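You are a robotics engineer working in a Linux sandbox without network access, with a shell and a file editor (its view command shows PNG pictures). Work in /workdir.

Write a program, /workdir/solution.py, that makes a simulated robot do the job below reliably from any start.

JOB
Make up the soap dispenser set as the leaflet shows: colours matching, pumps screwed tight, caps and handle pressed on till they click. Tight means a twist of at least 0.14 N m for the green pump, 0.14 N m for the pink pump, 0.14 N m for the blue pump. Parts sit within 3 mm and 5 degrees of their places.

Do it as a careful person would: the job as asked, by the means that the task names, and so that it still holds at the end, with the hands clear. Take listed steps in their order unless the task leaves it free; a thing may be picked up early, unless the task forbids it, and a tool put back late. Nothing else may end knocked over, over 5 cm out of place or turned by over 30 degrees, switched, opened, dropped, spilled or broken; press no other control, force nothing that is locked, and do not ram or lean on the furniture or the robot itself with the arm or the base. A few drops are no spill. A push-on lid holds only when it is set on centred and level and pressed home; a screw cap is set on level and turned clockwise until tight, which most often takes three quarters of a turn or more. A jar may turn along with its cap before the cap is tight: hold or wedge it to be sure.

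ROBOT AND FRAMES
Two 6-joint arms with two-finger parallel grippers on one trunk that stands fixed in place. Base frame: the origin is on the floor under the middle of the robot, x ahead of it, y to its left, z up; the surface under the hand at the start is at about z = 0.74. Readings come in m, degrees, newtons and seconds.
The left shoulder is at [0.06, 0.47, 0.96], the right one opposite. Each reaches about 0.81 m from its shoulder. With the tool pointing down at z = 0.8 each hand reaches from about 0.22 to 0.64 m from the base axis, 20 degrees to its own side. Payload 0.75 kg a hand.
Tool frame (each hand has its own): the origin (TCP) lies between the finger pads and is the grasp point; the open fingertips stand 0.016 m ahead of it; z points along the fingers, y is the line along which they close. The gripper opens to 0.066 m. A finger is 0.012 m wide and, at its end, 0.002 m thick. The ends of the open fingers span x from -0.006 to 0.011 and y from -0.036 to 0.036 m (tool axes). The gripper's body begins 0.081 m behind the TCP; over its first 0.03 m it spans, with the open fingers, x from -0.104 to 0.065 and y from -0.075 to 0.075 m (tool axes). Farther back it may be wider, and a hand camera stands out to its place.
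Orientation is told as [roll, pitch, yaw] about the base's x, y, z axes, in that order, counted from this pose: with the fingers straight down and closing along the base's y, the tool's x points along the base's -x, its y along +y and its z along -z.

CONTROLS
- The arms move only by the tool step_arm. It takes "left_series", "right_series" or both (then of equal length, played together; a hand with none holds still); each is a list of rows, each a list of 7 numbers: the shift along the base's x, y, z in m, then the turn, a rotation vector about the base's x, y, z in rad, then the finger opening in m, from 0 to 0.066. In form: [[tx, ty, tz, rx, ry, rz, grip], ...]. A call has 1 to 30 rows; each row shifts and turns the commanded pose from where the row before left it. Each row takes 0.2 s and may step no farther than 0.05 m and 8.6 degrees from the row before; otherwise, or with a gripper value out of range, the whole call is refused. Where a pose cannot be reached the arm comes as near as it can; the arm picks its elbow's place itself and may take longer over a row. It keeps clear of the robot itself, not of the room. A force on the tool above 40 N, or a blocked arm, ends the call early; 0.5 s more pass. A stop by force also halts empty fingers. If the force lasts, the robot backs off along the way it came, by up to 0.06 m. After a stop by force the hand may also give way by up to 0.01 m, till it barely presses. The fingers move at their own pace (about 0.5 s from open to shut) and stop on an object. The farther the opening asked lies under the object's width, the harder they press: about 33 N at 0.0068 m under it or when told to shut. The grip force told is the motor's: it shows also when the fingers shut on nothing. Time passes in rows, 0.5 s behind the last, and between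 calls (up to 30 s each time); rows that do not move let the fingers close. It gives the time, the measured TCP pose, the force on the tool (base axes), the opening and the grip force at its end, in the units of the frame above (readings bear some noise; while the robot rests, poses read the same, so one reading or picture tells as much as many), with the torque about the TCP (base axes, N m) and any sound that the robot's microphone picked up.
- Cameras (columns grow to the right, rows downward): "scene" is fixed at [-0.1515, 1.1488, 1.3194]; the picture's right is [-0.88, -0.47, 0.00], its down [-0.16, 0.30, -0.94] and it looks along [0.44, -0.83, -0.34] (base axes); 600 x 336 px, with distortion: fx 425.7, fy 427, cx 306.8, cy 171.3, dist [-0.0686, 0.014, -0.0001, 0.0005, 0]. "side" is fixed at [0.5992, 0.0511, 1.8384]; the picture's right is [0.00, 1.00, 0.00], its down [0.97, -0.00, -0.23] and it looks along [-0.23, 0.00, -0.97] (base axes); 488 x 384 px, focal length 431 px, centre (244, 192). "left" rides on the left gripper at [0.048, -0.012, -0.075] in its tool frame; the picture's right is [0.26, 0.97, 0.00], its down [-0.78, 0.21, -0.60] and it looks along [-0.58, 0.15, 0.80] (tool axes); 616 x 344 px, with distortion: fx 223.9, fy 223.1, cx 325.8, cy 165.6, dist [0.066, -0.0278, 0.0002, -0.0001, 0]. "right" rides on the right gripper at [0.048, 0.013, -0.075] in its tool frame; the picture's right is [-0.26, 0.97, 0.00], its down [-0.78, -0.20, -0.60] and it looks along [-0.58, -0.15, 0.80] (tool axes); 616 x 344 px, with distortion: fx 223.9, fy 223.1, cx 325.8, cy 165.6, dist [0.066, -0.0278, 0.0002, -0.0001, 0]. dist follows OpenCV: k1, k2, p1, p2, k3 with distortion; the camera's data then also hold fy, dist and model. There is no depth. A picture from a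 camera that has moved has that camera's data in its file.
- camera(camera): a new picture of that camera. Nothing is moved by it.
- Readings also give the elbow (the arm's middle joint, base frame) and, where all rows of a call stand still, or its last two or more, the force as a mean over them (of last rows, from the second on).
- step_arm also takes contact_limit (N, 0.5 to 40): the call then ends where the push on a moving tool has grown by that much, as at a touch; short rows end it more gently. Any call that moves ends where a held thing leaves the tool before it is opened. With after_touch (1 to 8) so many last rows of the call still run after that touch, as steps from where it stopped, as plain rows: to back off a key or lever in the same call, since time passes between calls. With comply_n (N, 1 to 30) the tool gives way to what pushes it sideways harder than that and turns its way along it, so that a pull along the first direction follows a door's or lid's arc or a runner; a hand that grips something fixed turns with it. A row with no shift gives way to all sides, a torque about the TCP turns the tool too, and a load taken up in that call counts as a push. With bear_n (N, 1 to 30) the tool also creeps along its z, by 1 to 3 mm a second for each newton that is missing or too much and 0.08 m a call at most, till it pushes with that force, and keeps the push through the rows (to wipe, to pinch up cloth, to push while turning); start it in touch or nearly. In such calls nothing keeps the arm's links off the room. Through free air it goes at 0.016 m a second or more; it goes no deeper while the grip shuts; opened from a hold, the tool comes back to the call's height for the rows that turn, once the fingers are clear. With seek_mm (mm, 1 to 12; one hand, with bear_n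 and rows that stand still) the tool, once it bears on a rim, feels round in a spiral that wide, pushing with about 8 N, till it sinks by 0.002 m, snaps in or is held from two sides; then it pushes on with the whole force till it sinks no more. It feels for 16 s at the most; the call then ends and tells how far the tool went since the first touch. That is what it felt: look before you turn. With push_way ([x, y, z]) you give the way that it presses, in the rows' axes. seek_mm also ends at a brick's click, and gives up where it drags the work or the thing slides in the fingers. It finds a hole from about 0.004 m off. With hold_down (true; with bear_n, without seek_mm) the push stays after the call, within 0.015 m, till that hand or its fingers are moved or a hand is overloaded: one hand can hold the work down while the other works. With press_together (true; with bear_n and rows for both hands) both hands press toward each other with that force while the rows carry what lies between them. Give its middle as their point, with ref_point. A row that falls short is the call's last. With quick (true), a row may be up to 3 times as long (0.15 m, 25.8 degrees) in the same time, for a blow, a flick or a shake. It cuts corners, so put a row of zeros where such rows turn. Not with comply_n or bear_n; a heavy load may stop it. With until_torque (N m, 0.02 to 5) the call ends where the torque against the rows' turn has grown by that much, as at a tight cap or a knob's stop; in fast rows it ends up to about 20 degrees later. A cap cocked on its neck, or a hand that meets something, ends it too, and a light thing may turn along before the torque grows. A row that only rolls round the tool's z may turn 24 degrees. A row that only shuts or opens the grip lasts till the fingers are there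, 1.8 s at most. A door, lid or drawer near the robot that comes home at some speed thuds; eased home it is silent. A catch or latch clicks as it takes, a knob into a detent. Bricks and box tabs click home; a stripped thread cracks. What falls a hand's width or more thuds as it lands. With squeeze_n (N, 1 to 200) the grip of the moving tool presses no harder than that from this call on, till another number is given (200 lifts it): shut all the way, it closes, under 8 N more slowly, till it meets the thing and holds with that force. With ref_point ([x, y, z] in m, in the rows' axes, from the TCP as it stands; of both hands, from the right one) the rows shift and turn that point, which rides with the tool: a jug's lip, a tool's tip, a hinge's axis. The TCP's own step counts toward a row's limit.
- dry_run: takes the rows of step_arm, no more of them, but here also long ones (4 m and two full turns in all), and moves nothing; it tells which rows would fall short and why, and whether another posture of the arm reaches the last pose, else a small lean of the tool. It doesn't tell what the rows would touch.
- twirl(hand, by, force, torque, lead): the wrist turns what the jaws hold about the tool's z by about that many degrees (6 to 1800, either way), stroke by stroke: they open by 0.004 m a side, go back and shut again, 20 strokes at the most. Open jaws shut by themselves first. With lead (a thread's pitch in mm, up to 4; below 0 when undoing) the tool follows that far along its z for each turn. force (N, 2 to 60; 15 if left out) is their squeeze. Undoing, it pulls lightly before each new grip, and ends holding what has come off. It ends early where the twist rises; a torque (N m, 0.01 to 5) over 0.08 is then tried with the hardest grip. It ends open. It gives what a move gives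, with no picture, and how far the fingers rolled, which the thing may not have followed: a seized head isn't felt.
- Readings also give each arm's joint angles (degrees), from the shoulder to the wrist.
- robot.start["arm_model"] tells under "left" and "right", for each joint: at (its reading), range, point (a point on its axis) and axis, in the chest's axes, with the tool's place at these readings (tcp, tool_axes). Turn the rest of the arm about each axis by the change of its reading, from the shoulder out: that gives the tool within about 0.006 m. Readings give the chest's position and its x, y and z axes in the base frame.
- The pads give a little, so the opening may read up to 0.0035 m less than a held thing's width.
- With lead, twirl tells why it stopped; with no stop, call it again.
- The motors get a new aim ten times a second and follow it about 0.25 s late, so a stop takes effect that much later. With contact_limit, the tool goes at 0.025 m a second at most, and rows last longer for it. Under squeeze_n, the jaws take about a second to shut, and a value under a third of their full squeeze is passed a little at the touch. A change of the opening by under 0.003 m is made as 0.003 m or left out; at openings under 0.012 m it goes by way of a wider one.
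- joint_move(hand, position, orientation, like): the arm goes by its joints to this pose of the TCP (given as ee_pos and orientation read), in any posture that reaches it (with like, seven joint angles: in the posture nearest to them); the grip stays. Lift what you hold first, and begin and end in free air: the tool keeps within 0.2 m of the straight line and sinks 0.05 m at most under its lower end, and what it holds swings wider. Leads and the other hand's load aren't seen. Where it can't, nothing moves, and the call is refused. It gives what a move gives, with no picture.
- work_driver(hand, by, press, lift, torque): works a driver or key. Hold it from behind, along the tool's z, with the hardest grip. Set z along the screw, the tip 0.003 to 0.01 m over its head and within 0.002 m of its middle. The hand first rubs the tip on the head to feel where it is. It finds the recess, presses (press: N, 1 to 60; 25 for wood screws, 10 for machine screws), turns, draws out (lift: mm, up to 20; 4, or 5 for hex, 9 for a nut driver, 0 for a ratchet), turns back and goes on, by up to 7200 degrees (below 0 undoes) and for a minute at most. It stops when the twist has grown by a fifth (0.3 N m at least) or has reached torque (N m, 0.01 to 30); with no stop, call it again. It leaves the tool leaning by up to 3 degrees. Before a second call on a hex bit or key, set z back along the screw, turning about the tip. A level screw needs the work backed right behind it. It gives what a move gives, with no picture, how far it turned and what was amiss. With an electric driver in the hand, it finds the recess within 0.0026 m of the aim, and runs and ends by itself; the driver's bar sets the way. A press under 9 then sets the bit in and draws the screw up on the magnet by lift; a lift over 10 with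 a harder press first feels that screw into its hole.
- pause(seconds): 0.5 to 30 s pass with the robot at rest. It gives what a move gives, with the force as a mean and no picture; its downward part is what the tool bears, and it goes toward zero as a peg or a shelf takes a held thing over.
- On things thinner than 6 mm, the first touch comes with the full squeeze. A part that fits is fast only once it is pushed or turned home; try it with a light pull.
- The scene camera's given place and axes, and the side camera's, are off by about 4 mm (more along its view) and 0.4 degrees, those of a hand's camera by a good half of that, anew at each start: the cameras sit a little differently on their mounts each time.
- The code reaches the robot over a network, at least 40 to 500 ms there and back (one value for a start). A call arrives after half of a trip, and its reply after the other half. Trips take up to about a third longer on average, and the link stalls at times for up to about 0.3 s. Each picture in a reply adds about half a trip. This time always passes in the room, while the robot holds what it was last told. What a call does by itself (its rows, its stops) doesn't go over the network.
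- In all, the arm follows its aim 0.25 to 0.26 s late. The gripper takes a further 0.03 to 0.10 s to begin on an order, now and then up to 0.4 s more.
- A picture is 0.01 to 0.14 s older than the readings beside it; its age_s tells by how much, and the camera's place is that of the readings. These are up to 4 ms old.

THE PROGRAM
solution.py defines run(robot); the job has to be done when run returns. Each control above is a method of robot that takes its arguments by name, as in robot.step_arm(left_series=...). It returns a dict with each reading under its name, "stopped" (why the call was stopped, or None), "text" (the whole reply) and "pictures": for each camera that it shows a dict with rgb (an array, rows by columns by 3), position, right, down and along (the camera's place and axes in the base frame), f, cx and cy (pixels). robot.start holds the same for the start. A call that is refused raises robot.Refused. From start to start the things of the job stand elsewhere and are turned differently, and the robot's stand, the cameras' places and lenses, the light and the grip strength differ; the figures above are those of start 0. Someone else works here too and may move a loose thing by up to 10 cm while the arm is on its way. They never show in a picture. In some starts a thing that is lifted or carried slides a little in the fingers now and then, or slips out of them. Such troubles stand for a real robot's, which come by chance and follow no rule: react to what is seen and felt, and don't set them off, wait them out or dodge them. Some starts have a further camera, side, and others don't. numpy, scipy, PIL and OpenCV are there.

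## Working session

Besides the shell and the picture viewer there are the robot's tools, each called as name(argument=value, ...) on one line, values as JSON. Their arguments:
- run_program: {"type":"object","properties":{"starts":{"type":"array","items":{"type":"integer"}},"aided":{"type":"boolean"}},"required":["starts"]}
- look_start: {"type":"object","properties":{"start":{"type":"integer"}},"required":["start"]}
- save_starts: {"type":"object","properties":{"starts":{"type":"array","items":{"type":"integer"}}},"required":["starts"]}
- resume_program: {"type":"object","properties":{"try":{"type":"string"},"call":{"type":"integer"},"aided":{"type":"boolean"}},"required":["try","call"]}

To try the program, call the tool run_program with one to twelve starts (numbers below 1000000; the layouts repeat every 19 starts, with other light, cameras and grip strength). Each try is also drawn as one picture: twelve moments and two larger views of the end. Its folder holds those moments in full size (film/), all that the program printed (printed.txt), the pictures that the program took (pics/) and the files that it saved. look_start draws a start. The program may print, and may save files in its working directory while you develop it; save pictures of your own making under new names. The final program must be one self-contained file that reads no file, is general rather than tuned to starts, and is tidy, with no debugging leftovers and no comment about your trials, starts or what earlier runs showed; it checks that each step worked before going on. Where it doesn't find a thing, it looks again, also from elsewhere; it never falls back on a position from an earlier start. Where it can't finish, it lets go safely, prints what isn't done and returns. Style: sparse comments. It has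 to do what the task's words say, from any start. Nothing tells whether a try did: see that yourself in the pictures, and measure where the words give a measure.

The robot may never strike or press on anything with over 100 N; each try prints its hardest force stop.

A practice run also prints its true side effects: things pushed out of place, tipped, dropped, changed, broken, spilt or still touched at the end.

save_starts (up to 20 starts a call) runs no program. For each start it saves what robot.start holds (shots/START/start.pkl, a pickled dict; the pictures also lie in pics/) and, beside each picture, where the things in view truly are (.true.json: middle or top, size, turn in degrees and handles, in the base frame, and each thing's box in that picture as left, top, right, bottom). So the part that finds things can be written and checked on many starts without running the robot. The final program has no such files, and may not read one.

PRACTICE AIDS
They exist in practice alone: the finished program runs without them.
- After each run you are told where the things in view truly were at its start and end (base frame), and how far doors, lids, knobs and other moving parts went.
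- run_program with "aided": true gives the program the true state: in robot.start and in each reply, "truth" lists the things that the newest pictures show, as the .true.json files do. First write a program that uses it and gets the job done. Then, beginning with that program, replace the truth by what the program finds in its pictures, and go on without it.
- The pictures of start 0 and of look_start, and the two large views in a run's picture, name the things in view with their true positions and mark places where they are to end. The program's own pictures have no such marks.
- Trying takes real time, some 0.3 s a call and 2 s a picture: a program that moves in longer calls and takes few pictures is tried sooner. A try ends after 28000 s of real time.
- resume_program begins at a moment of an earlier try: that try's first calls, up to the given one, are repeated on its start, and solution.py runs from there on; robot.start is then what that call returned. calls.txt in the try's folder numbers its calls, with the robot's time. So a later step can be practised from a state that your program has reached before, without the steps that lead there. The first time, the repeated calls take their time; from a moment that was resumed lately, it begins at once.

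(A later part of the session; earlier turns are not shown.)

```bash
cd /workdir && cat dev/p1_kin.py dev/p2_arm.py
```

```text
"""Makes up the soap dispenser set: bottles, pumps, caps, price ticket, handle."""
import itertools
from collections import namedtuple
from contextlib import suppress

import cv2
import numpy as np
from scipy.spatial.transform import Rotation
import pickle, time, os, sys  # DBG
np.set_printoptions(linewidth=200, suppress=True, precision=2)  # DBG
def dbg(*a): print(*a, file=open(os.environ.get('DBGLOG', 'log.txt'), 'a'))  # DBG

MM = 1e-3
DEG = np.pi / 180
EX, EY, EZ = np.eye(3)
OPEN = 0.066


class Trouble(Exception):
    """A step did not work out."""


# ---------------------------------------------------------------- poses

def rot(vector):
    return cv2.Rodrigues(np.asarray(vector, float))[0]


def rotvec(matrix):
    return Rotation.from_matrix(matrix[:3, :3]).as_rotvec()


def pose(position=(0, 0, 0), axes=None):
    T = np.eye(4)
    T[:3, 3] = position
    if axes is not None:
        T[:3, :3] = axes
    return T


def turn(axis, angle):
    return pose(axes=rot(np.asarray(axis) * angle))


def inv(T):
    return pose(-T[:3, :3].T @ T[:3, 3], T[:3, :3].T)


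def apply(T, points):
    return np.asarray(points) @ T[:3, :3].T + T[:3, 3]


def nudge(T, twist):
    """Shift a pose and turn it about its own origin, both in the outer axes."""
    return pose(T[:3, 3] + twist[:3], rot(twist[3:]) @ T[:3, :3])


def between(A, B):
    """The twist that nudges A onto B."""
    return np.r_[B[:3, 3] - A[:3, 3], rotvec(B[:3, :3] @ A[:3, :3].T)]


def small(twist):
    return pose(twist[:3], rot(twist[3:]))


def adjoint(T):
    """Carries a twist in the axes of T over to the base frame and its origin."""
    A = np.kron(np.eye(2), T[:3, :3])
    A[:3, 3:] = np.cross(T[:3, 3], T[:3, :3].T).T
    return A


def spread(shift, angle):
    """Standard deviations of a twist from millimetres and degrees."""
    return np.r_[np.ones(3) * shift * MM, np.ones(3) * angle * DEG]


def raised(T, height):
    return pose(EZ * height) @ T


def norm(v):
    return np.linalg.norm(v, axis=-1)


def unit(v):
    return v / np.maximum(norm(v), 1e-12)[..., None]


def wrap(angle):
    return (angle + np.pi) % (2 * np.pi) - np.pi


def heading(T):
    return np.arctan2(T[1, 0] - T[0, 1], T[0, 0] + T[1, 1])


def lean(T):
    return np.arccos(np.clip(T[2, 2], -1, 1))


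# ---------------------------------------------------------------- arms

DOWN = np.diag([-1.0, 1.0, -1.0])
JOINTS = [0, 1, 3, 4, 5, 6]
# How far each joint trails its aim by friction, and sags; the rates are per N m of gravity torque.
LAG = np.array([0.26, 0.1, 0.2, 0.1, 0.08, 0.24]) * DEG
LAG_RATE = np.array([0, 0.105, 0.07, 0, 0, 0]) * DEG
SAG_RATE = np.array([0, 0.2, 0.13, 0.7, 1.0, 0]) * DEG
STIFFNESS = np.array([50.0, 265.0, 227.0, 45.0, 40.0, 10.0])


def about_y(a):
    c, s = np.cos(a), np.sin(a)
    return np.array([[c, 0, s], [0, 1.0, 0], [-s, 0, c]])


def about_z(a):
    c, s = np.cos(a), np.sin(a)
    return np.array([[c, -s, 0], [s, c, 0], [0, 0, 1.0]])


class Chain:
    """Kinematics of one arm: waist, shoulder, elbow and a three-axis wrist."""

    def __init__(self, model, chest):
        points = apply(chest, model["point"])
        self.shoulder = points[1]
        self.upper = norm(points[3] - points[1])
        self.fore = norm(points[5] - points[3])
        self.hand = norm(apply(chest, model["tcp"]) - points[5])
        rise = points[3] - points[1]
        outward = unit((points[5] - points[1])[:2])
        self.crook = np.arctan2(rise[:2] @ outward, rise[2]) - model["at"][1] * DEG
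        self.low, self.high = np.array(model["range"])[JOINTS].T * DEG

    def frames(self, q):
        A = about_z(q[0])
        B = A @ about_y(q[1] + q[2])
        C = B @ about_z(q[3])
        R = C @ about_y(q[4]) @ about_z(q[5])
        elbow = self.shoulder + A @ about_y(q[1] + self.crook)[:, 2] * self.upper
        wrist = elbow + B[:, 2] * self.fore
        axes = np.array([A[:, 2], A[:, 1], A[:, 1], B[:, 2], C[:, 1], R[:, 2]])
        return pose(wrist + R[:, 2] * self.hand, R), elbow, wrist, axes

    def forward(self, q):
        return self.frames(q)[0]

    def jacobian(self, q):
        T, elbow, wrist, axes = self.frames(q)
        pivots = np.array([self.shoulder, self.shoulder, elbow, wrist, wrist, wrist])
        return np.vstack([np.cross(axes, T[:3, 3] - pivots).T, axes.T])

    def gravity(self, q):
        T, elbow, wrist, axes = self.frames(q)
        pivots = np.array([self.shoulder, self.shoulder, elbow, wrist, wrist, wrist])
        weights = [((self.shoulder + elbow) / 2, 7.8, 2), ((elbow + wrist) / 2, 7.4, 4), (wrist + 0.08 * T[:3, 2], 6.9, 6)]
        return sum((np.cross(point - pivots, -EZ * newtons) * axes).sum(1) * (np.arange(6) < joints)
                   for point, newtons, joints in weights)

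    def inverse(self, T, margin=0.0):
        """Joint angles for a tool pose, or None where it is out of reach."""
        w = T[:3, 3] - T[:3, 2] * self.hand - self.shoulder
        c = (w @ w - self.upper ** 2 - self.fore ** 2) / (2 * self.upper * self.fore)
        if abs(c) > 0.995:
            return None
        bend = np.arccos(c)
        slope = np.arctan2(np.hypot(w[0], w[1]), w[2])
        slope -= np.arctan2(self.fore * np.sin(bend), self.upper + self.fore * c)
        waist = np.arctan2(w[1], w[0])
        M = (about_z(waist) @ about_y(slope + bend)).T @ T[:3, :3]
        q = np.array([waist, slope - self.crook, bend + self.crook, np.arctan2(M[1, 2], M[0, 2]),
                      np.arccos(np.clip(M[2, 2], -1, 1)), np.arctan2(M[2, 1], -M[2, 0])])
        if (q < self.low + margin).any() or (q > self.high - margin).any():
            return None
        return q


class Link:
    """The line to the robot; keeps the newest readings and counts the clicks heard."""

    def __init__(self, robot):
        self.robot, self.clicks = robot, 0
        self.read = dict(robot.start)
        self.calls = 0  # DBG
        pickle.dump((0, 'start', {}, dict(robot.start)), open('trace.pkl', 'ab'))  # DBG

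    def call(self, name, **arguments):
        try:
            reply = getattr(self.robot, name)(**arguments)
        except self.robot.Refused as refusal:
            raise Trouble(f"{name} was refused: {refusal}")
        self.read.update(reply)
        self.clicks += any(word in str(reply.get("heard")) for word in ("snap", "click"))
        self.calls += 1  # DBG
        extra = [l for l in reply['text'].split('\n') if not l.startswith(('time', 'left_', 'right_', 'chest', 'left j', 'right j', 'taken', 'stops so')) and 'torque grew' not in l]  # DBG
        self.__dict__.setdefault('tr', {}).update({t['name']: t for t in reply.get('truth') or []} if name == 'camera' else {})  # DBG
        if extra: dbg('   !', self.calls, extra)  # DBG
        pickle.dump((self.calls, name, arguments, reply), open('trace.pkl', 'ab'))  # DBG
        return reply


class Arm:
    """Moves one arm through joint angles, leading each joint by its friction lag and its sag."""

    def __init__(self, link, side):
        self.link, self.side = link, side
        chest = pose(link.read["chest position"], np.array(link.read["chest axes"]).T)
        self.chain = Chain(link.read["arm_model"][side], chest)
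        self.opening = OPEN
        self.lag, self.load = np.zeros(6), np.zeros(6)
        self.goal = self.q

    def reading(self, name):
        return np.array(self.link.read[f"{self.side}_{name}"], float)

    @property
    def width(self):
        return float(self.reading("width"))

    @property
    def q(self):
        q = self.reading("joint angles")[JOINTS] * DEG
        if self.side == "left":
            q[[0, 3, 5]] *= -1
        J = self.chain.jacobian(q)[:3]
        miss = self.reading("ee_pos") - self.chain.forward(q)[:3, 3]
        return q + J.T @ np.linalg.solve(J @ J.T + 1e-3 * np.eye(3), miss)

    def aim(self, q):
        return self.chain.forward(q + self.lag + self.load - SAG_RATE * self.chain.gravity(q))

    def follow(self, path, touching=False, force=(0, 0, 0), rest=1, opening=None, **options):
        """Go through the path while the push rises or falls to force; then rest, and set the opening.

        In free air the path starts from the readings, which takes out the last miss. In touch it
        starts from the last goal, so that a blocked hand does not press ever harder."""
        q = self.goal if touching else self.q
        aims = [self.aim(q)]
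        for index, target in enumerate(path):
            share = np.clip((target - q) / (0.1 * DEG), -1, 1)
            friction = LAG + LAG_RATE * np.abs(self.chain.gravity(target))
            self.lag += share ** 2 * (np.sign(share) * friction - self.lag)
            self.load += (np.asarray(force) @ self.chain.jacobian(target)[:3] / STIFFNESS - self.load) / (len(path) - index)
            aims.append(self.aim(target))
            q = target
        self.goal, rows = q, []
        for A, B in zip(aims, aims[1:]):
            step = between(A, B)
            size = max(norm(step[:3]) / 0.049, norm(step[3:]) / (8.5 * DEG))
            parts = int(size / 3 if options.get("quick") else size) + 1
            rows += [[*map(float, step / parts), float(self.opening)]] * parts
        self.opening = opening or self.opening
        rows += [[0.0] * 6 + [float(self.opening)]] * rest
        for first in range(0, len(rows), 30):
            if self.link.call("step_arm", **{f"{self.side}_series": rows[first:first + 30]}, **options)["stopped"]:
                self.goal, self.lag, self.load = self.q, np.zeros(6), np.zeros(6)
                return False
        return True

    def spin(self, angle, step, touching=False, **options):
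        """Turn the last joint alone; angles above zero run clockwise as seen from above."""
        start = self.goal if touching else self.q
        path = np.linspace(start, start + np.eye(6)[5] * angle, int(abs(angle) / step) + 2)[1:]
        return self.follow(path, touching, quick=bool(step > 8 * DEG), **options)

    def push(self, newtons):
        self.follow([self.q] * 3, force=-EZ * newtons)

    def relax(self):
        self.follow([self.q] * 2, True)

    def grip(self, opening):
        self.opening = float(np.clip(opening, 0, OPEN))
        self.link.call("step_arm", **{f"{self.side}_series": [[0.0] * 6 + [self.opening]] * 3})
```

```bash
cd /workdir && cat dev/p3_shape.py dev/p4_parts.py dev/p5_view.py
```

```text
# ---------------------------------------------------------------- shapes (sizes given in mm)

class Box:
    def __init__(self, stuff, x, y, z, traced=True):
        self.stuff, self.traced = stuff, traced
        low, high = np.sort(np.array([x, y, z], float)).T * MM
        self.place, self.half = pose((low + high) / 2), (high - low) / 2
        self.reach = norm(self.half)

    def hit(self, eye, rays):
        rays = np.where(np.abs(rays) < 1e-9, 1e-9, rays)
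        a, b = (-self.half - eye) / rays, (self.half - eye) / rays
        enter, leave = np.minimum(a, b).max(1), np.maximum(a, b).min(1)
        return np.where((enter <= leave) & (enter > 0), enter, np.inf)

    def distance(self, points):
        d = np.abs(points) - self.half
        return norm(np.maximum(d, 0)) + np.minimum(d.max(-1), 0)

    def skin(self):
        return np.stack(np.meshgrid(*[(-1, 0, 1)] * 3), -1).reshape(-1, 3) * self.half

    def outline(self, eye, step):
        """Points and tangents of the silhouette as seen from eye."""
        points, tangents = [np.zeros((0, 3))], [np.zeros((0, 3))]
        for k in range(3):
            i, j = (k + 1) % 3, (k + 2) % 3
            count = int(2 * self.half[k] / step)
            for si, sj in ((1, 1), (1, -1), (-1, 1), (-1, -1)):
                if count and (si * eye[i] > self.half[i]) != (sj * eye[j] > self.half[j]):
                    p = np.zeros((count, 3))
                    p[:, i], p[:, j] = si, sj
                    p[:, k] = (2 * np.arange(count) + 1) / count - 1
                    points.append(p * self.half)
                    tangents.append(np.tile(np.eye(3)[k], (count, 1)))
        return np.vstack(points), np.vstack(tangents)


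class Cone:
    """A cylinder or a cut cone between two points; a bare number is a height on the z axis."""

    def __init__(self, stuff, a, b, radius, end_radius=None, traced=True):
        self.stuff, self.traced = stuff, traced
        a, b = (np.array([0, 0, p] if np.isscalar(p) else p, float) * MM for p in (a, b))
        z = unit(b - a)
        y = unit(np.cross(z, EX))
        self.place = pose((a + b) / 2, np.array([np.cross(y, z), y, z]).T)
        self.half = norm(b - a) / 2
        end_radius = radius if end_radius is None else end_radius
        self.radius = (radius + end_radius) / 2 * MM
        self.taper = (end_radius - radius) * MM / (2 * self.half)
        self.reach = np.hypot(self.half, max(radius, end_radius) * MM)

    def hit(self, eye, rays):
        r, k = self.radius + self.taper * eye[2], self.taper
        dz = np.where(np.abs(rays[:, 2]) < 1e-9, 1e-9, rays[:, 2])
        a = rays[:, 0] ** 2 + rays[:, 1] ** 2 - (k * dz) ** 2 + 1e-12
        b = rays[:, :2] @ eye[:2] - r * k * dz
        root = b * b - a * (eye[:2] @ eye[:2] - r * r)
        t = (-b - np.sqrt(np.maximum(root, 0))) / a
        best = np.where((root > 0) & (t > 0) & (np.abs(eye[2] + t * dz) <= self.half), t, np.inf)
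        end = np.sign(eye[2]) * self.half
        t = (end - eye[2]) / dz
        inside = norm(eye[:2] + t[:, None] * rays[:, :2]) <= self.radius + k * end
        return np.minimum(best, np.where(inside & (t > 0), t, np.inf))

    def distance(self, points):
        z = points[..., 2]
        side = norm(points[..., :2]) - self.radius - self.taper * np.clip(z, -self.half, self.half)
        end = np.abs(z) - self.half
        return np.hypot(np.maximum(side, 0), np.maximum(end, 0)) + np.minimum(np.maximum(side, end), 0)

    def skin(self):
        z, angle = np.meshgrid(np.linspace(-self.half, self.half, int(self.half / 0.012) + 2),
                               np.linspace(0, 2 * np.pi, 8 if self.radius > 7 * MM else 3, endpoint=False))
        r = self.radius + self.taper * z
        return np.stack([r * np.cos(angle), r * np.sin(angle), z], -1).reshape(-1, 3)

    def outline(self, eye, step):
        points, tangents = [np.zeros((0, 3))], [np.zeros((0, 3))]
        off, level = norm(eye[:2]), self.radius + self.taper * eye[2]
        count = int(2 * self.half / step + 0.5)
        if count and off > abs(level):
            z = ((2 * np.arange(count) + 1) / count - 1) * self.half
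            for sign in (1, -1):
                angle = np.arctan2(eye[1], eye[0]) + sign * np.arccos(level / off)
                out = np.array([np.cos(angle), np.sin(angle), 0])
                points.append(np.outer(self.radius + self.taper * z, out) + np.outer(z, EZ))
                tangents.append(np.tile(EZ + self.taper * out, (count, 1)))
        for sign in (1, -1):
            r = self.radius + sign * self.taper * self.half
            angle = np.linspace(0, 2 * np.pi, int(2 * np.pi * r / step) + 3, endpoint=False)
            out = np.c_[np.cos(angle), np.sin(angle), 0 * angle]
            out = out[(out @ eye > level) != (sign * eye[2] > self.half)]
            points.append(out * r + EZ * sign * self.half)
            tangents.append(np.cross(EZ, out))
        return np.vstack(points), np.vstack(tangents)


# ---------------------------------------------------------------- the set
# The board's frame lies on its surface under the carrier's middle hole, x away from the pocket.

COLOURS = ("green", "pink", "blue")
HOLE_Y = {"green": 58.0, "pink": 0.0, "blue": -58.0}
LEG_Y = 98.0
RACK_X, RACK_Y, RACK_TOP = 110.0, (-200.0, -275.0, -350.0), 88.0
TICKET_STAND, HANDLE_STAND = (150.0, 20.0), (145.0, 270.0)


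def board_solids():
    solids = [Box("board", (-105, 255), (-450, 450), (-9, 0)),
              Box("wood", (80, 140), (-390, -160), (80, RACK_TOP)),
              Box("wood", (80, 140), (-390, -380), (0, 80)),
              Box("wood", (80, 140), (-170, -160), (0, 80))]
    (tx, ty), (hx, hy) = TICKET_STAND, HANDLE_STAND
    for s in (1, -1):
        solids += [Box("wood", (tx + s * 2, tx + s * 9.5), (ty - 25, ty + 25), (0, 8)),
                   Box("wood", (hx - 13.3, hx + 13.3), (hy + s * (LEG_Y - 13.3), hy + s * (LEG_Y + 13.3)), (0, 30))]
    return solids


def surround_solids():
    """The table, and the room behind the board that the leaflet takes."""
    return [Box("none", (-300, 700), (-900, 900), (-60, -9))] + [
        Box("none", (x, 600), (-380, 380), (0, z)) for x, z in ((280, 50), (315, 110), (355, 180), (400, 280))]


def carrier_solids():
    solids = [Box("wood", (-44.8, 32.8), (-107.7, 107.7), (0.5, 6)),
              Box("wood", (-32.8, 32.8), (-90.8, 90.8), (6, 34)),
              Box("wood", (-42.5, -32), (-38, 38), (6, 20))]
    solids += [Cone("hole", (0, y, 33.9), (0, y, 34.05), 25.4) for y in HOLE_Y.values()]
    return solids + [Box("wood", (-7.1, 7.1), (s * 90, s * 105), (6, 34)) for s in (1, -1)]


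def bottle_solids(colour):
    return [Cone(colour, 0.5, 3, 23, 24.7), Cone(colour, 3, 85, 24.7), Cone(colour, 85, 90, 24.7, 22.7),
            Cone(colour, 90, 93, 22.7, 17), Cone(colour, 93, 106, 16.8), Cone("hole", 105.9, 106.05, 14)]


def pump_solids(colour):
    """The origin is in the middle of the collar's lower rim; the nozzle points along -x."""
    return [Cone(colour, 0, 16.8, 20.3), Cone(colour, 16.8, 24, 16, 15.4), Cone("white", 24, 40, 6),
            Cone("white", 40, 49.5, 10.5), Box("white", (-14.5, -8), (-4.5, 4.5), (42, 48.5), traced=False),
            Cone("grey", -16, 0, 11, traced=False), Cone("grey", -30, -16, 3, 11, traced=False),
            Cone("grey", -77, -30, 2.5, traced=False)]


def cap_solids(colour):
    return [Cone(colour, 0.3, 34.2, 17.8), Cone(colour, 34.2, 37, 17.8, 15)]


def ticket_solids():
    return [Box("ticket", (-1.5, 1.5), (-34.8, 34.8), (0.3, 42))]


def handle_solids():
    solids = [Cone("wood", (0, -44, 180.5), (0, 44, 180.5), 8.8)]
    for s in (1, -1):
        solids += [Cone("steel", (0, s * 44, 180.5), (0, s * 86, 180.5), 3),
                   Cone("steel", (0, s * 86, 180.5), (0, s * LEG_Y, 167), 4, traced=False),
                   Cone("steel", (0, s * LEG_Y, 0), (0, s * LEG_Y, 167), 3)]
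    return solids


# The ways in which a part can rest on a flat surface, and at how many headings each is looked for.
RESTS = {"bottle": [(pose(), 1), (pose(EZ * 25 * MM, about_y(90 * DEG)), 24)],
         "cap": [(pose(), 1), (pose(EZ * 18 * MM, about_y(90 * DEG)), 12)]}

# One finger in tool axes, y counted from the pad: three convex pieces, and three straight edges.
FINGER = [np.array(piece) * MM for piece in (
    [(8, -0.3, 15), (-0.6, -0.3, 15), (8.3, 1.7, 17.3), (-0.6, 1.7, 17), (-24.3, 6.1, -51), (-26, 7, -62),
     (-26, 27, -62), (18.4, 21.4, -31), (18.4, 4, -31), (15, 27, -62)],
    [(15 + 11.5 * np.cos(a), y, -50 + 12 * np.sin(a)) for a in np.linspace(-1.5, 1.5, 7) for y in (6, 27)],
    [(x, y, z) for x in (-24, 18.5) for y in (7, 27) for z in (-57, -76)])]
FINGER_EDGES = [((8.02, -0.26, 14.87), (-0.57, -0.34, 14.81), np.linspace(0.25, 0.75, 4)),
                ((-0.57, -0.34, 14.81), (-24.22, 6.09, -51.29), np.linspace(0.05, 0.85, 24)),
                ((8.32, 1.61, 17.31), (18.42, 21.39, -31.38), np.linspace(0.05, 0.7, 16))]
# The gripper's body, its cameras and the wrist as balls: x, y, z, radius.
PALM = np.array([(x, y, -99, 20) for x in (-22, 8) for y in range(-58, 59, 23)]
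                + [(46, y, -92, 22) for y in (-16, 16)] + [(x, y, -116, 24) for x in (-84, -52) for y in (-10, 10)]
                + [(0, 0, z, 46) for z in (-135, -170, -205)]) * MM
PLINTH = Box("none", (-500, 150), (-700, 700), (0, 860))


def finger_pieces(width):
    return [(piece + EY * width / 2) * (1, side, 1) for piece in FINGER for side in (1, -1)]


def finger_points(width):
    """Points along the fingers' long edges and their backs."""
    edges = [np.linspace(FINGER[0][i], FINGER[0][j], 7) for i, j in ((0, 8), (1, 4), (2, 7), (3, 6))]
    points = np.vstack(edges + [(edges[2] + edges[3]) / 2, FINGER[1][::3]])
    return np.vstack([(points + EY * width / 2) * (1, side, 1) for side in (1, -1)])


# ---------------------------------------------------------------- pictures

STUFFS = ["none", "board", "hole", "white", "grey", "steel", "wood", "ticket", "green", "pink", "blue"]
STUFF = {name: index for index, name in enumerate(STUFFS)}
BOARD_TINT = np.array([0.88, 1.0, 1.05])
# hue, its tolerance (degrees) and the least saturation, with the board taken as neutral
HUES = {"wood": (32, 20, 0.3), "ticket": (25, 45, 0.6), "green": (135, 40, 0.25),
        "pink": (342, 22, 0.22), "blue": (217, 28, 0.3)}


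class View:
    """One picture, with a soft mask for each colour."""

    def __init__(self, picture, tint=BOARD_TINT):
        axes = np.array([picture["right"], picture["down"], picture["along"]], float).T
        u, _, v = np.linalg.svd(axes)
        self.told = pose(picture["position"], u @ v)
        self.focal = np.array([picture["f"], picture.get("fy", picture["f"])])
        self.centre = np.array([picture["cx"], picture["cy"]])
        self.dist = np.array(picture.get("dist", np.zeros(5)), float)
        self.raw = cv2.GaussianBlur(np.asarray(picture["rgb"], np.float32), (0, 0), 0.6)
        self.size = np.array(self.raw.shape[1::-1])
        self.widest = 1.1 * np.sum((np.maximum(self.centre, self.size - self.centre) / self.focal) ** 2)
        self.clear = np.zeros(self.raw.shape[:2], np.float32)
        self.clear[2:-2, 2:-2] = 1
        self.balance(tint)

    def balance(self, tint):
        rgb = self.raw / np.float32(tint / tint[1])
        self.rgb, self.light = rgb, rgb.mean(2)
        hue, saturation, value = cv2.split(cv2.cvtColor(cv2.GaussianBlur(rgb, (0, 0), 0.6), cv2.COLOR_RGB2HSV))
        saturation = saturation * value / (value + 6)
        self.saturation = saturation
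        self.masks = {}
        for name, (middle, spread, least) in HUES.items():
            off = np.abs((hue - middle + 180) % 360 - 180)
            self.masks[name] = np.clip((spread - off) / 8 + 0.5, 0, 1) * np.clip((saturation - least) / 0.12 + 0.5, 0, 1)

    def neutral_tint(self):
        grey = (self.saturation < 0.22) & (self.light > 0.6 * np.median(self.light[self.clear > 0])) & (self.clear > 0)
        return np.median(self.raw[grey] / self.raw[grey][:, 1:2], 0) if grey.sum() > 3000 else BOARD_TINT

    def blank(self, image, camera, points, rim=4):
        """Zero the image where the convex body with these corners appears."""
        if ((points - camera[:3, 3]) @ camera[:3, 2]).max() > 0.02:
            hull = cv2.convexHull(np.int32(np.round(self.project(camera, points))))
            cv2.fillConvexPoly(image, hull, 0)
            cv2.polylines(image, [hull], True, 0, rim)

    def project(self, camera, points):
        local = (np.asarray(points) - camera[:3, 3]) @ camera[:3, :3]
        depth = np.maximum(local[..., 2], 1e-4)
        x, y = local[..., 0] / depth, local[..., 1] / depth
        r2 = x * x + y * y
        k1, k2, p1, p2, _ = self.dist
        near = np.minimum(r2, self.widest)
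        scale = 1 + k1 * near + k2 * near ** 2
        inside = r2 < self.widest
        flat = np.stack([x * scale + inside * (2 * p1 * x * y + p2 * (r2 + 2 * x * x)),
                         y * scale + inside * (2 * p2 * x * y + p1 * (r2 + 2 * y * y))], -1)
        return np.clip(flat * self.focal + self.centre, -9000, 9000)

    def rays(self, camera, pixels):
        K = np.array([[self.focal[0], 0, self.centre[0]], [0, self.focal[1], self.centre[1]], [0, 0, 1]])
        flat = cv2.undistortPoints(np.asarray(pixels, float).reshape(-1, 1, 2), K, self.dist).reshape(-1, 2)
        return unit(np.c_[flat, np.ones(len(flat))]) @ camera[:3, :3].T


def sample(image, pixels):
    flat = np.float32(pixels).reshape(-1, 2)
    grid = np.zeros((len(flat) // 1024 + 1, 1024, 2), np.float32)
    grid.reshape(-1, 2)[:len(flat)] = flat
    values = cv2.remap(image, grid, None, cv2.INTER_LINEAR).reshape(-1, *image.shape[2:])
    return values[:len(flat)].reshape(np.shape(pixels)[:-1] + image.shape[2:])


def cast(placed, eye, rays):
    """Index and distance of the first solid on each ray; placed lists (owner, solid, pose)."""
    first, depth = np.full(len(rays), -1), np.full(len(rays), np.inf)
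    for index, (_, solid, T) in enumerate(placed):
        to_middle = T[:3, 3] - eye
        outside = to_middle @ to_middle - solid.reach ** 2
        near = np.flatnonzero(rays @ to_middle > np.sqrt(outside)) if outside > 0 else np.arange(len(rays))
        if len(near):
            t = solid.hit(-to_middle @ T[:3, :3], rays[near] @ T[:3, :3])
            closer = t < depth[near]
            first[near[closer]], depth[near[closer]] = index, t[closer]
    return first, depth


class Edges:
    """Sample points on the visible outlines, with the stuff expected on either side."""

    def __init__(self, view, camera, placed, spacing=4.0):
        eye, focal = camera[:3, 3], view.focal[0]
        points, normals, solids = [np.zeros((0, 3))], [np.zeros((0, 3))], [np.zeros(0, int)]
        for index, (_, solid, T) in enumerate(placed):
            to_middle = T[:3, 3] - eye
            if solid.traced and to_middle @ camera[:3, 2] > 0.45 * norm(to_middle) - solid.reach:
                step = spacing * max(norm(to_middle), 0.08) / focal * (2 if solid.stuff == "board" else 1)
                p, t = solid.outline(-to_middle @ T[:3, :3], step)
                p = apply(T, p)
                n = unit(np.cross(t @ T[:3, :3].T, p - eye))
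                points.append(p)
                normals.append(n * np.sign(-n @ to_middle)[:, None])
                solids.append(np.full(len(p), index))
        self.point, self.normal, self.solid = np.vstack(points), np.vstack(normals), np.hstack(solids)
        self.keep(sample(view.clear, view.project(camera, self.point)) > 0.99)
        reach = norm(self.point - eye)
        rays = (self.point - eye) / reach[:, None]
        offsets = np.array([-1.8, -0.15, 0.15, 2.5]) / focal
        first, depth = cast(placed, eye, (rays + offsets[:, None, None] * self.normal).reshape(-1, 3))
        first, depth = first.reshape(4, -1), depth.reshape(4, -1)
        stuffs = np.array([STUFF[solid.stuff] for _, solid, _ in placed] + [0])
        self.inner, self.outer = stuffs[self.solid], stuffs[first[2]]
        self.keep((stuffs[first[0]] == self.inner) & (stuffs[first[1]] == self.inner)
                  & (np.abs(depth[1] - reach) < 8 * MM) & (depth[2] > reach - 2 * MM)
                  & (self.outer != self.inner) & (stuffs[first[3]] == self.outer))

    def keep(self, which):
        for name, values in vars(self).items():
            setattr(self, name, values[which])

    def measure(self, view, camera, span):
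        """Find each edge within span pixels; shift is the angle from the model to it along the normal."""
        eye = camera[:3, 3]
        reach = norm(self.point - eye)[:, None]
        pixel = view.project(camera, self.point)
        across = view.project(camera, self.point + 1e-3 * reach * self.normal) - pixel
        along = unit(view.project(camera, self.point + 1e-3 * np.cross(self.normal, self.point - eye)) - pixel)
        self.per_pixel = 1e-3 / np.maximum(norm(across), 1e-6)
        span = np.broadcast_to(span, len(pixel))
        half = int(2 * np.max(span, initial=1)) + 6
        steps = np.arange(-half, half + 1) / 2
        line = pixel[:, None] + steps[:, None] * unit(across)[:, None]
        band = line + np.array([-1.2, 0, 1.2])[:, None, None, None] * along[:, None]
        inside, outside = slice(0, -8), slice(8, None)
        rgb = sample(view.rgb, band).mean(0)
        level = (rgb[:, inside] + rgb[:, outside]).mean(2) / 2 + 8
        change = rgb[:, 6:-2] - rgb[:, 2:-6]
        lighter = change.mean(2)
        hole = self.inner == STUFF["hole"]
        slope = np.where(hole[:, None], lighter, norm(change - 0.6 * lighter[..., None]))
        fits = np.ones_like(slope)
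        plain = self.inner < STUFF["wood"]
        for name in HUES:
            for sign, rows in ((1, self.inner == STUFF[name]), (-1, plain & (self.outer == STUFF[name]))):
                if name == "wood" and sign < 0:
                    rows = rows | (self.inner == STUFF["board"])
                if rows.any():
                    mask = sample(view.masks[name], band[:, rows]).mean(0)
                    fits[rows] = np.where(hole[rows, None], mask[:, outside], sign * (mask[:, inside] - mask[:, outside]))
        clear = sample(view.clear, line) > 0.99
        strength = slope / level
        peak = np.zeros_like(slope, bool)
        peak[:, 1:-1] = (slope[:, 1:-1] >= slope[:, :-2]) & (slope[:, 1:-1] > slope[:, 2:])
        steps = steps[4:-4]
        usable = peak & clear[:, inside] & clear[:, outside] & (fits > 0.3) & (strength > 0.07)
        usable &= np.abs(steps) <= span[:, None]
        score = usable * np.abs(strength) * fits * np.exp(-(steps / span[:, None]) ** 2)
        best = np.clip(score.argmax(1), 1, len(steps) - 2)
        rows = np.arange(len(best))
        a, b, c = (slope[rows, best + k] for k in (-1, 0, 1))
        self.found = score[rows, best] > 0
        self.shift = self.found * (steps[best] + 0.25 * (a - c) / np.minimum(a - 2 * b + c, -1e-6)) * self.per_pixel


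def fit_mount(view, nominal, width):
    """The camera's true place on its gripper, from the fingers' edges in the picture."""
    points, tangents, middles = [], [], []
    for side in (1, -1):
        for a, b, shares in FINGER_EDGES:
            a, b, middle = ((np.array(p) * MM + EY * width / 2) * (1, side, 1) for p in (a, b, (2, 6, -7)))
            points += [a + share * (b - a) for share in shares]
            tangents += [b - a] * len(shares)
            middles += [middle] * len(shares)
    points, offset, prior = np.array(points), np.zeros(6), np.diag(spread(2.3, 0.23) ** -2.0)
    rows = np.arange(len(points))
    for span in (25, 20, 12, 8, 5, 3, 3):
        camera = nudge(nominal, offset)
        pixel = view.project(camera, points)
        along = unit(view.project(camera, points + 1e-3 * np.array(tangents)) - pixel)
        across = along[:, ::-1] * (1, -1)
        across *= np.sign(((pixel - view.project(camera, middles)) * across).sum(1))[:, None]
        steps = np.arange(-2 * span - 3, 2 * span + 4) / 2
        line = pixel[:, None] + steps[:, None] * across[:, None]
        light = np.mean([sample(view.light, line + k * along[:, None]) for k in (-1.5, 0, 1.5)], 0)
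        rise = light[:, 4:] - light[:, :-4]
        contrast = rise / (light[:, 4:] + light[:, :-4] + 10) * (light[:, :-4] > 1)
        best = np.clip(contrast.argmax(1), 1, rise.shape[1] - 2)
        for _ in range(3):
            best = np.minimum(best + (rise[rows, best + 1] > rise[rows, best]), rise.shape[1] - 2)
        a, b, c = (rise[rows, best + k] for k in (-1, 0, 1))
        miss = steps[best + 2] + np.clip(0.25 * (a - c) / np.minimum(a - 2 * b + c, -1e-6), -0.5, 0.5)
        weight = (contrast[rows, best] > 0.15) / (1 + (4 * miss / span) ** 2) ** 2
        J = np.array([((view.project(nudge(nominal, offset + e * 1e-5), points) - pixel) * across).sum(1) * 1e5
                      for e in np.eye(6)])
        offset += np.linalg.solve(J * weight @ J.T + prior, J @ (weight * miss) - prior @ offset)
    return nudge(nominal, offset)
```

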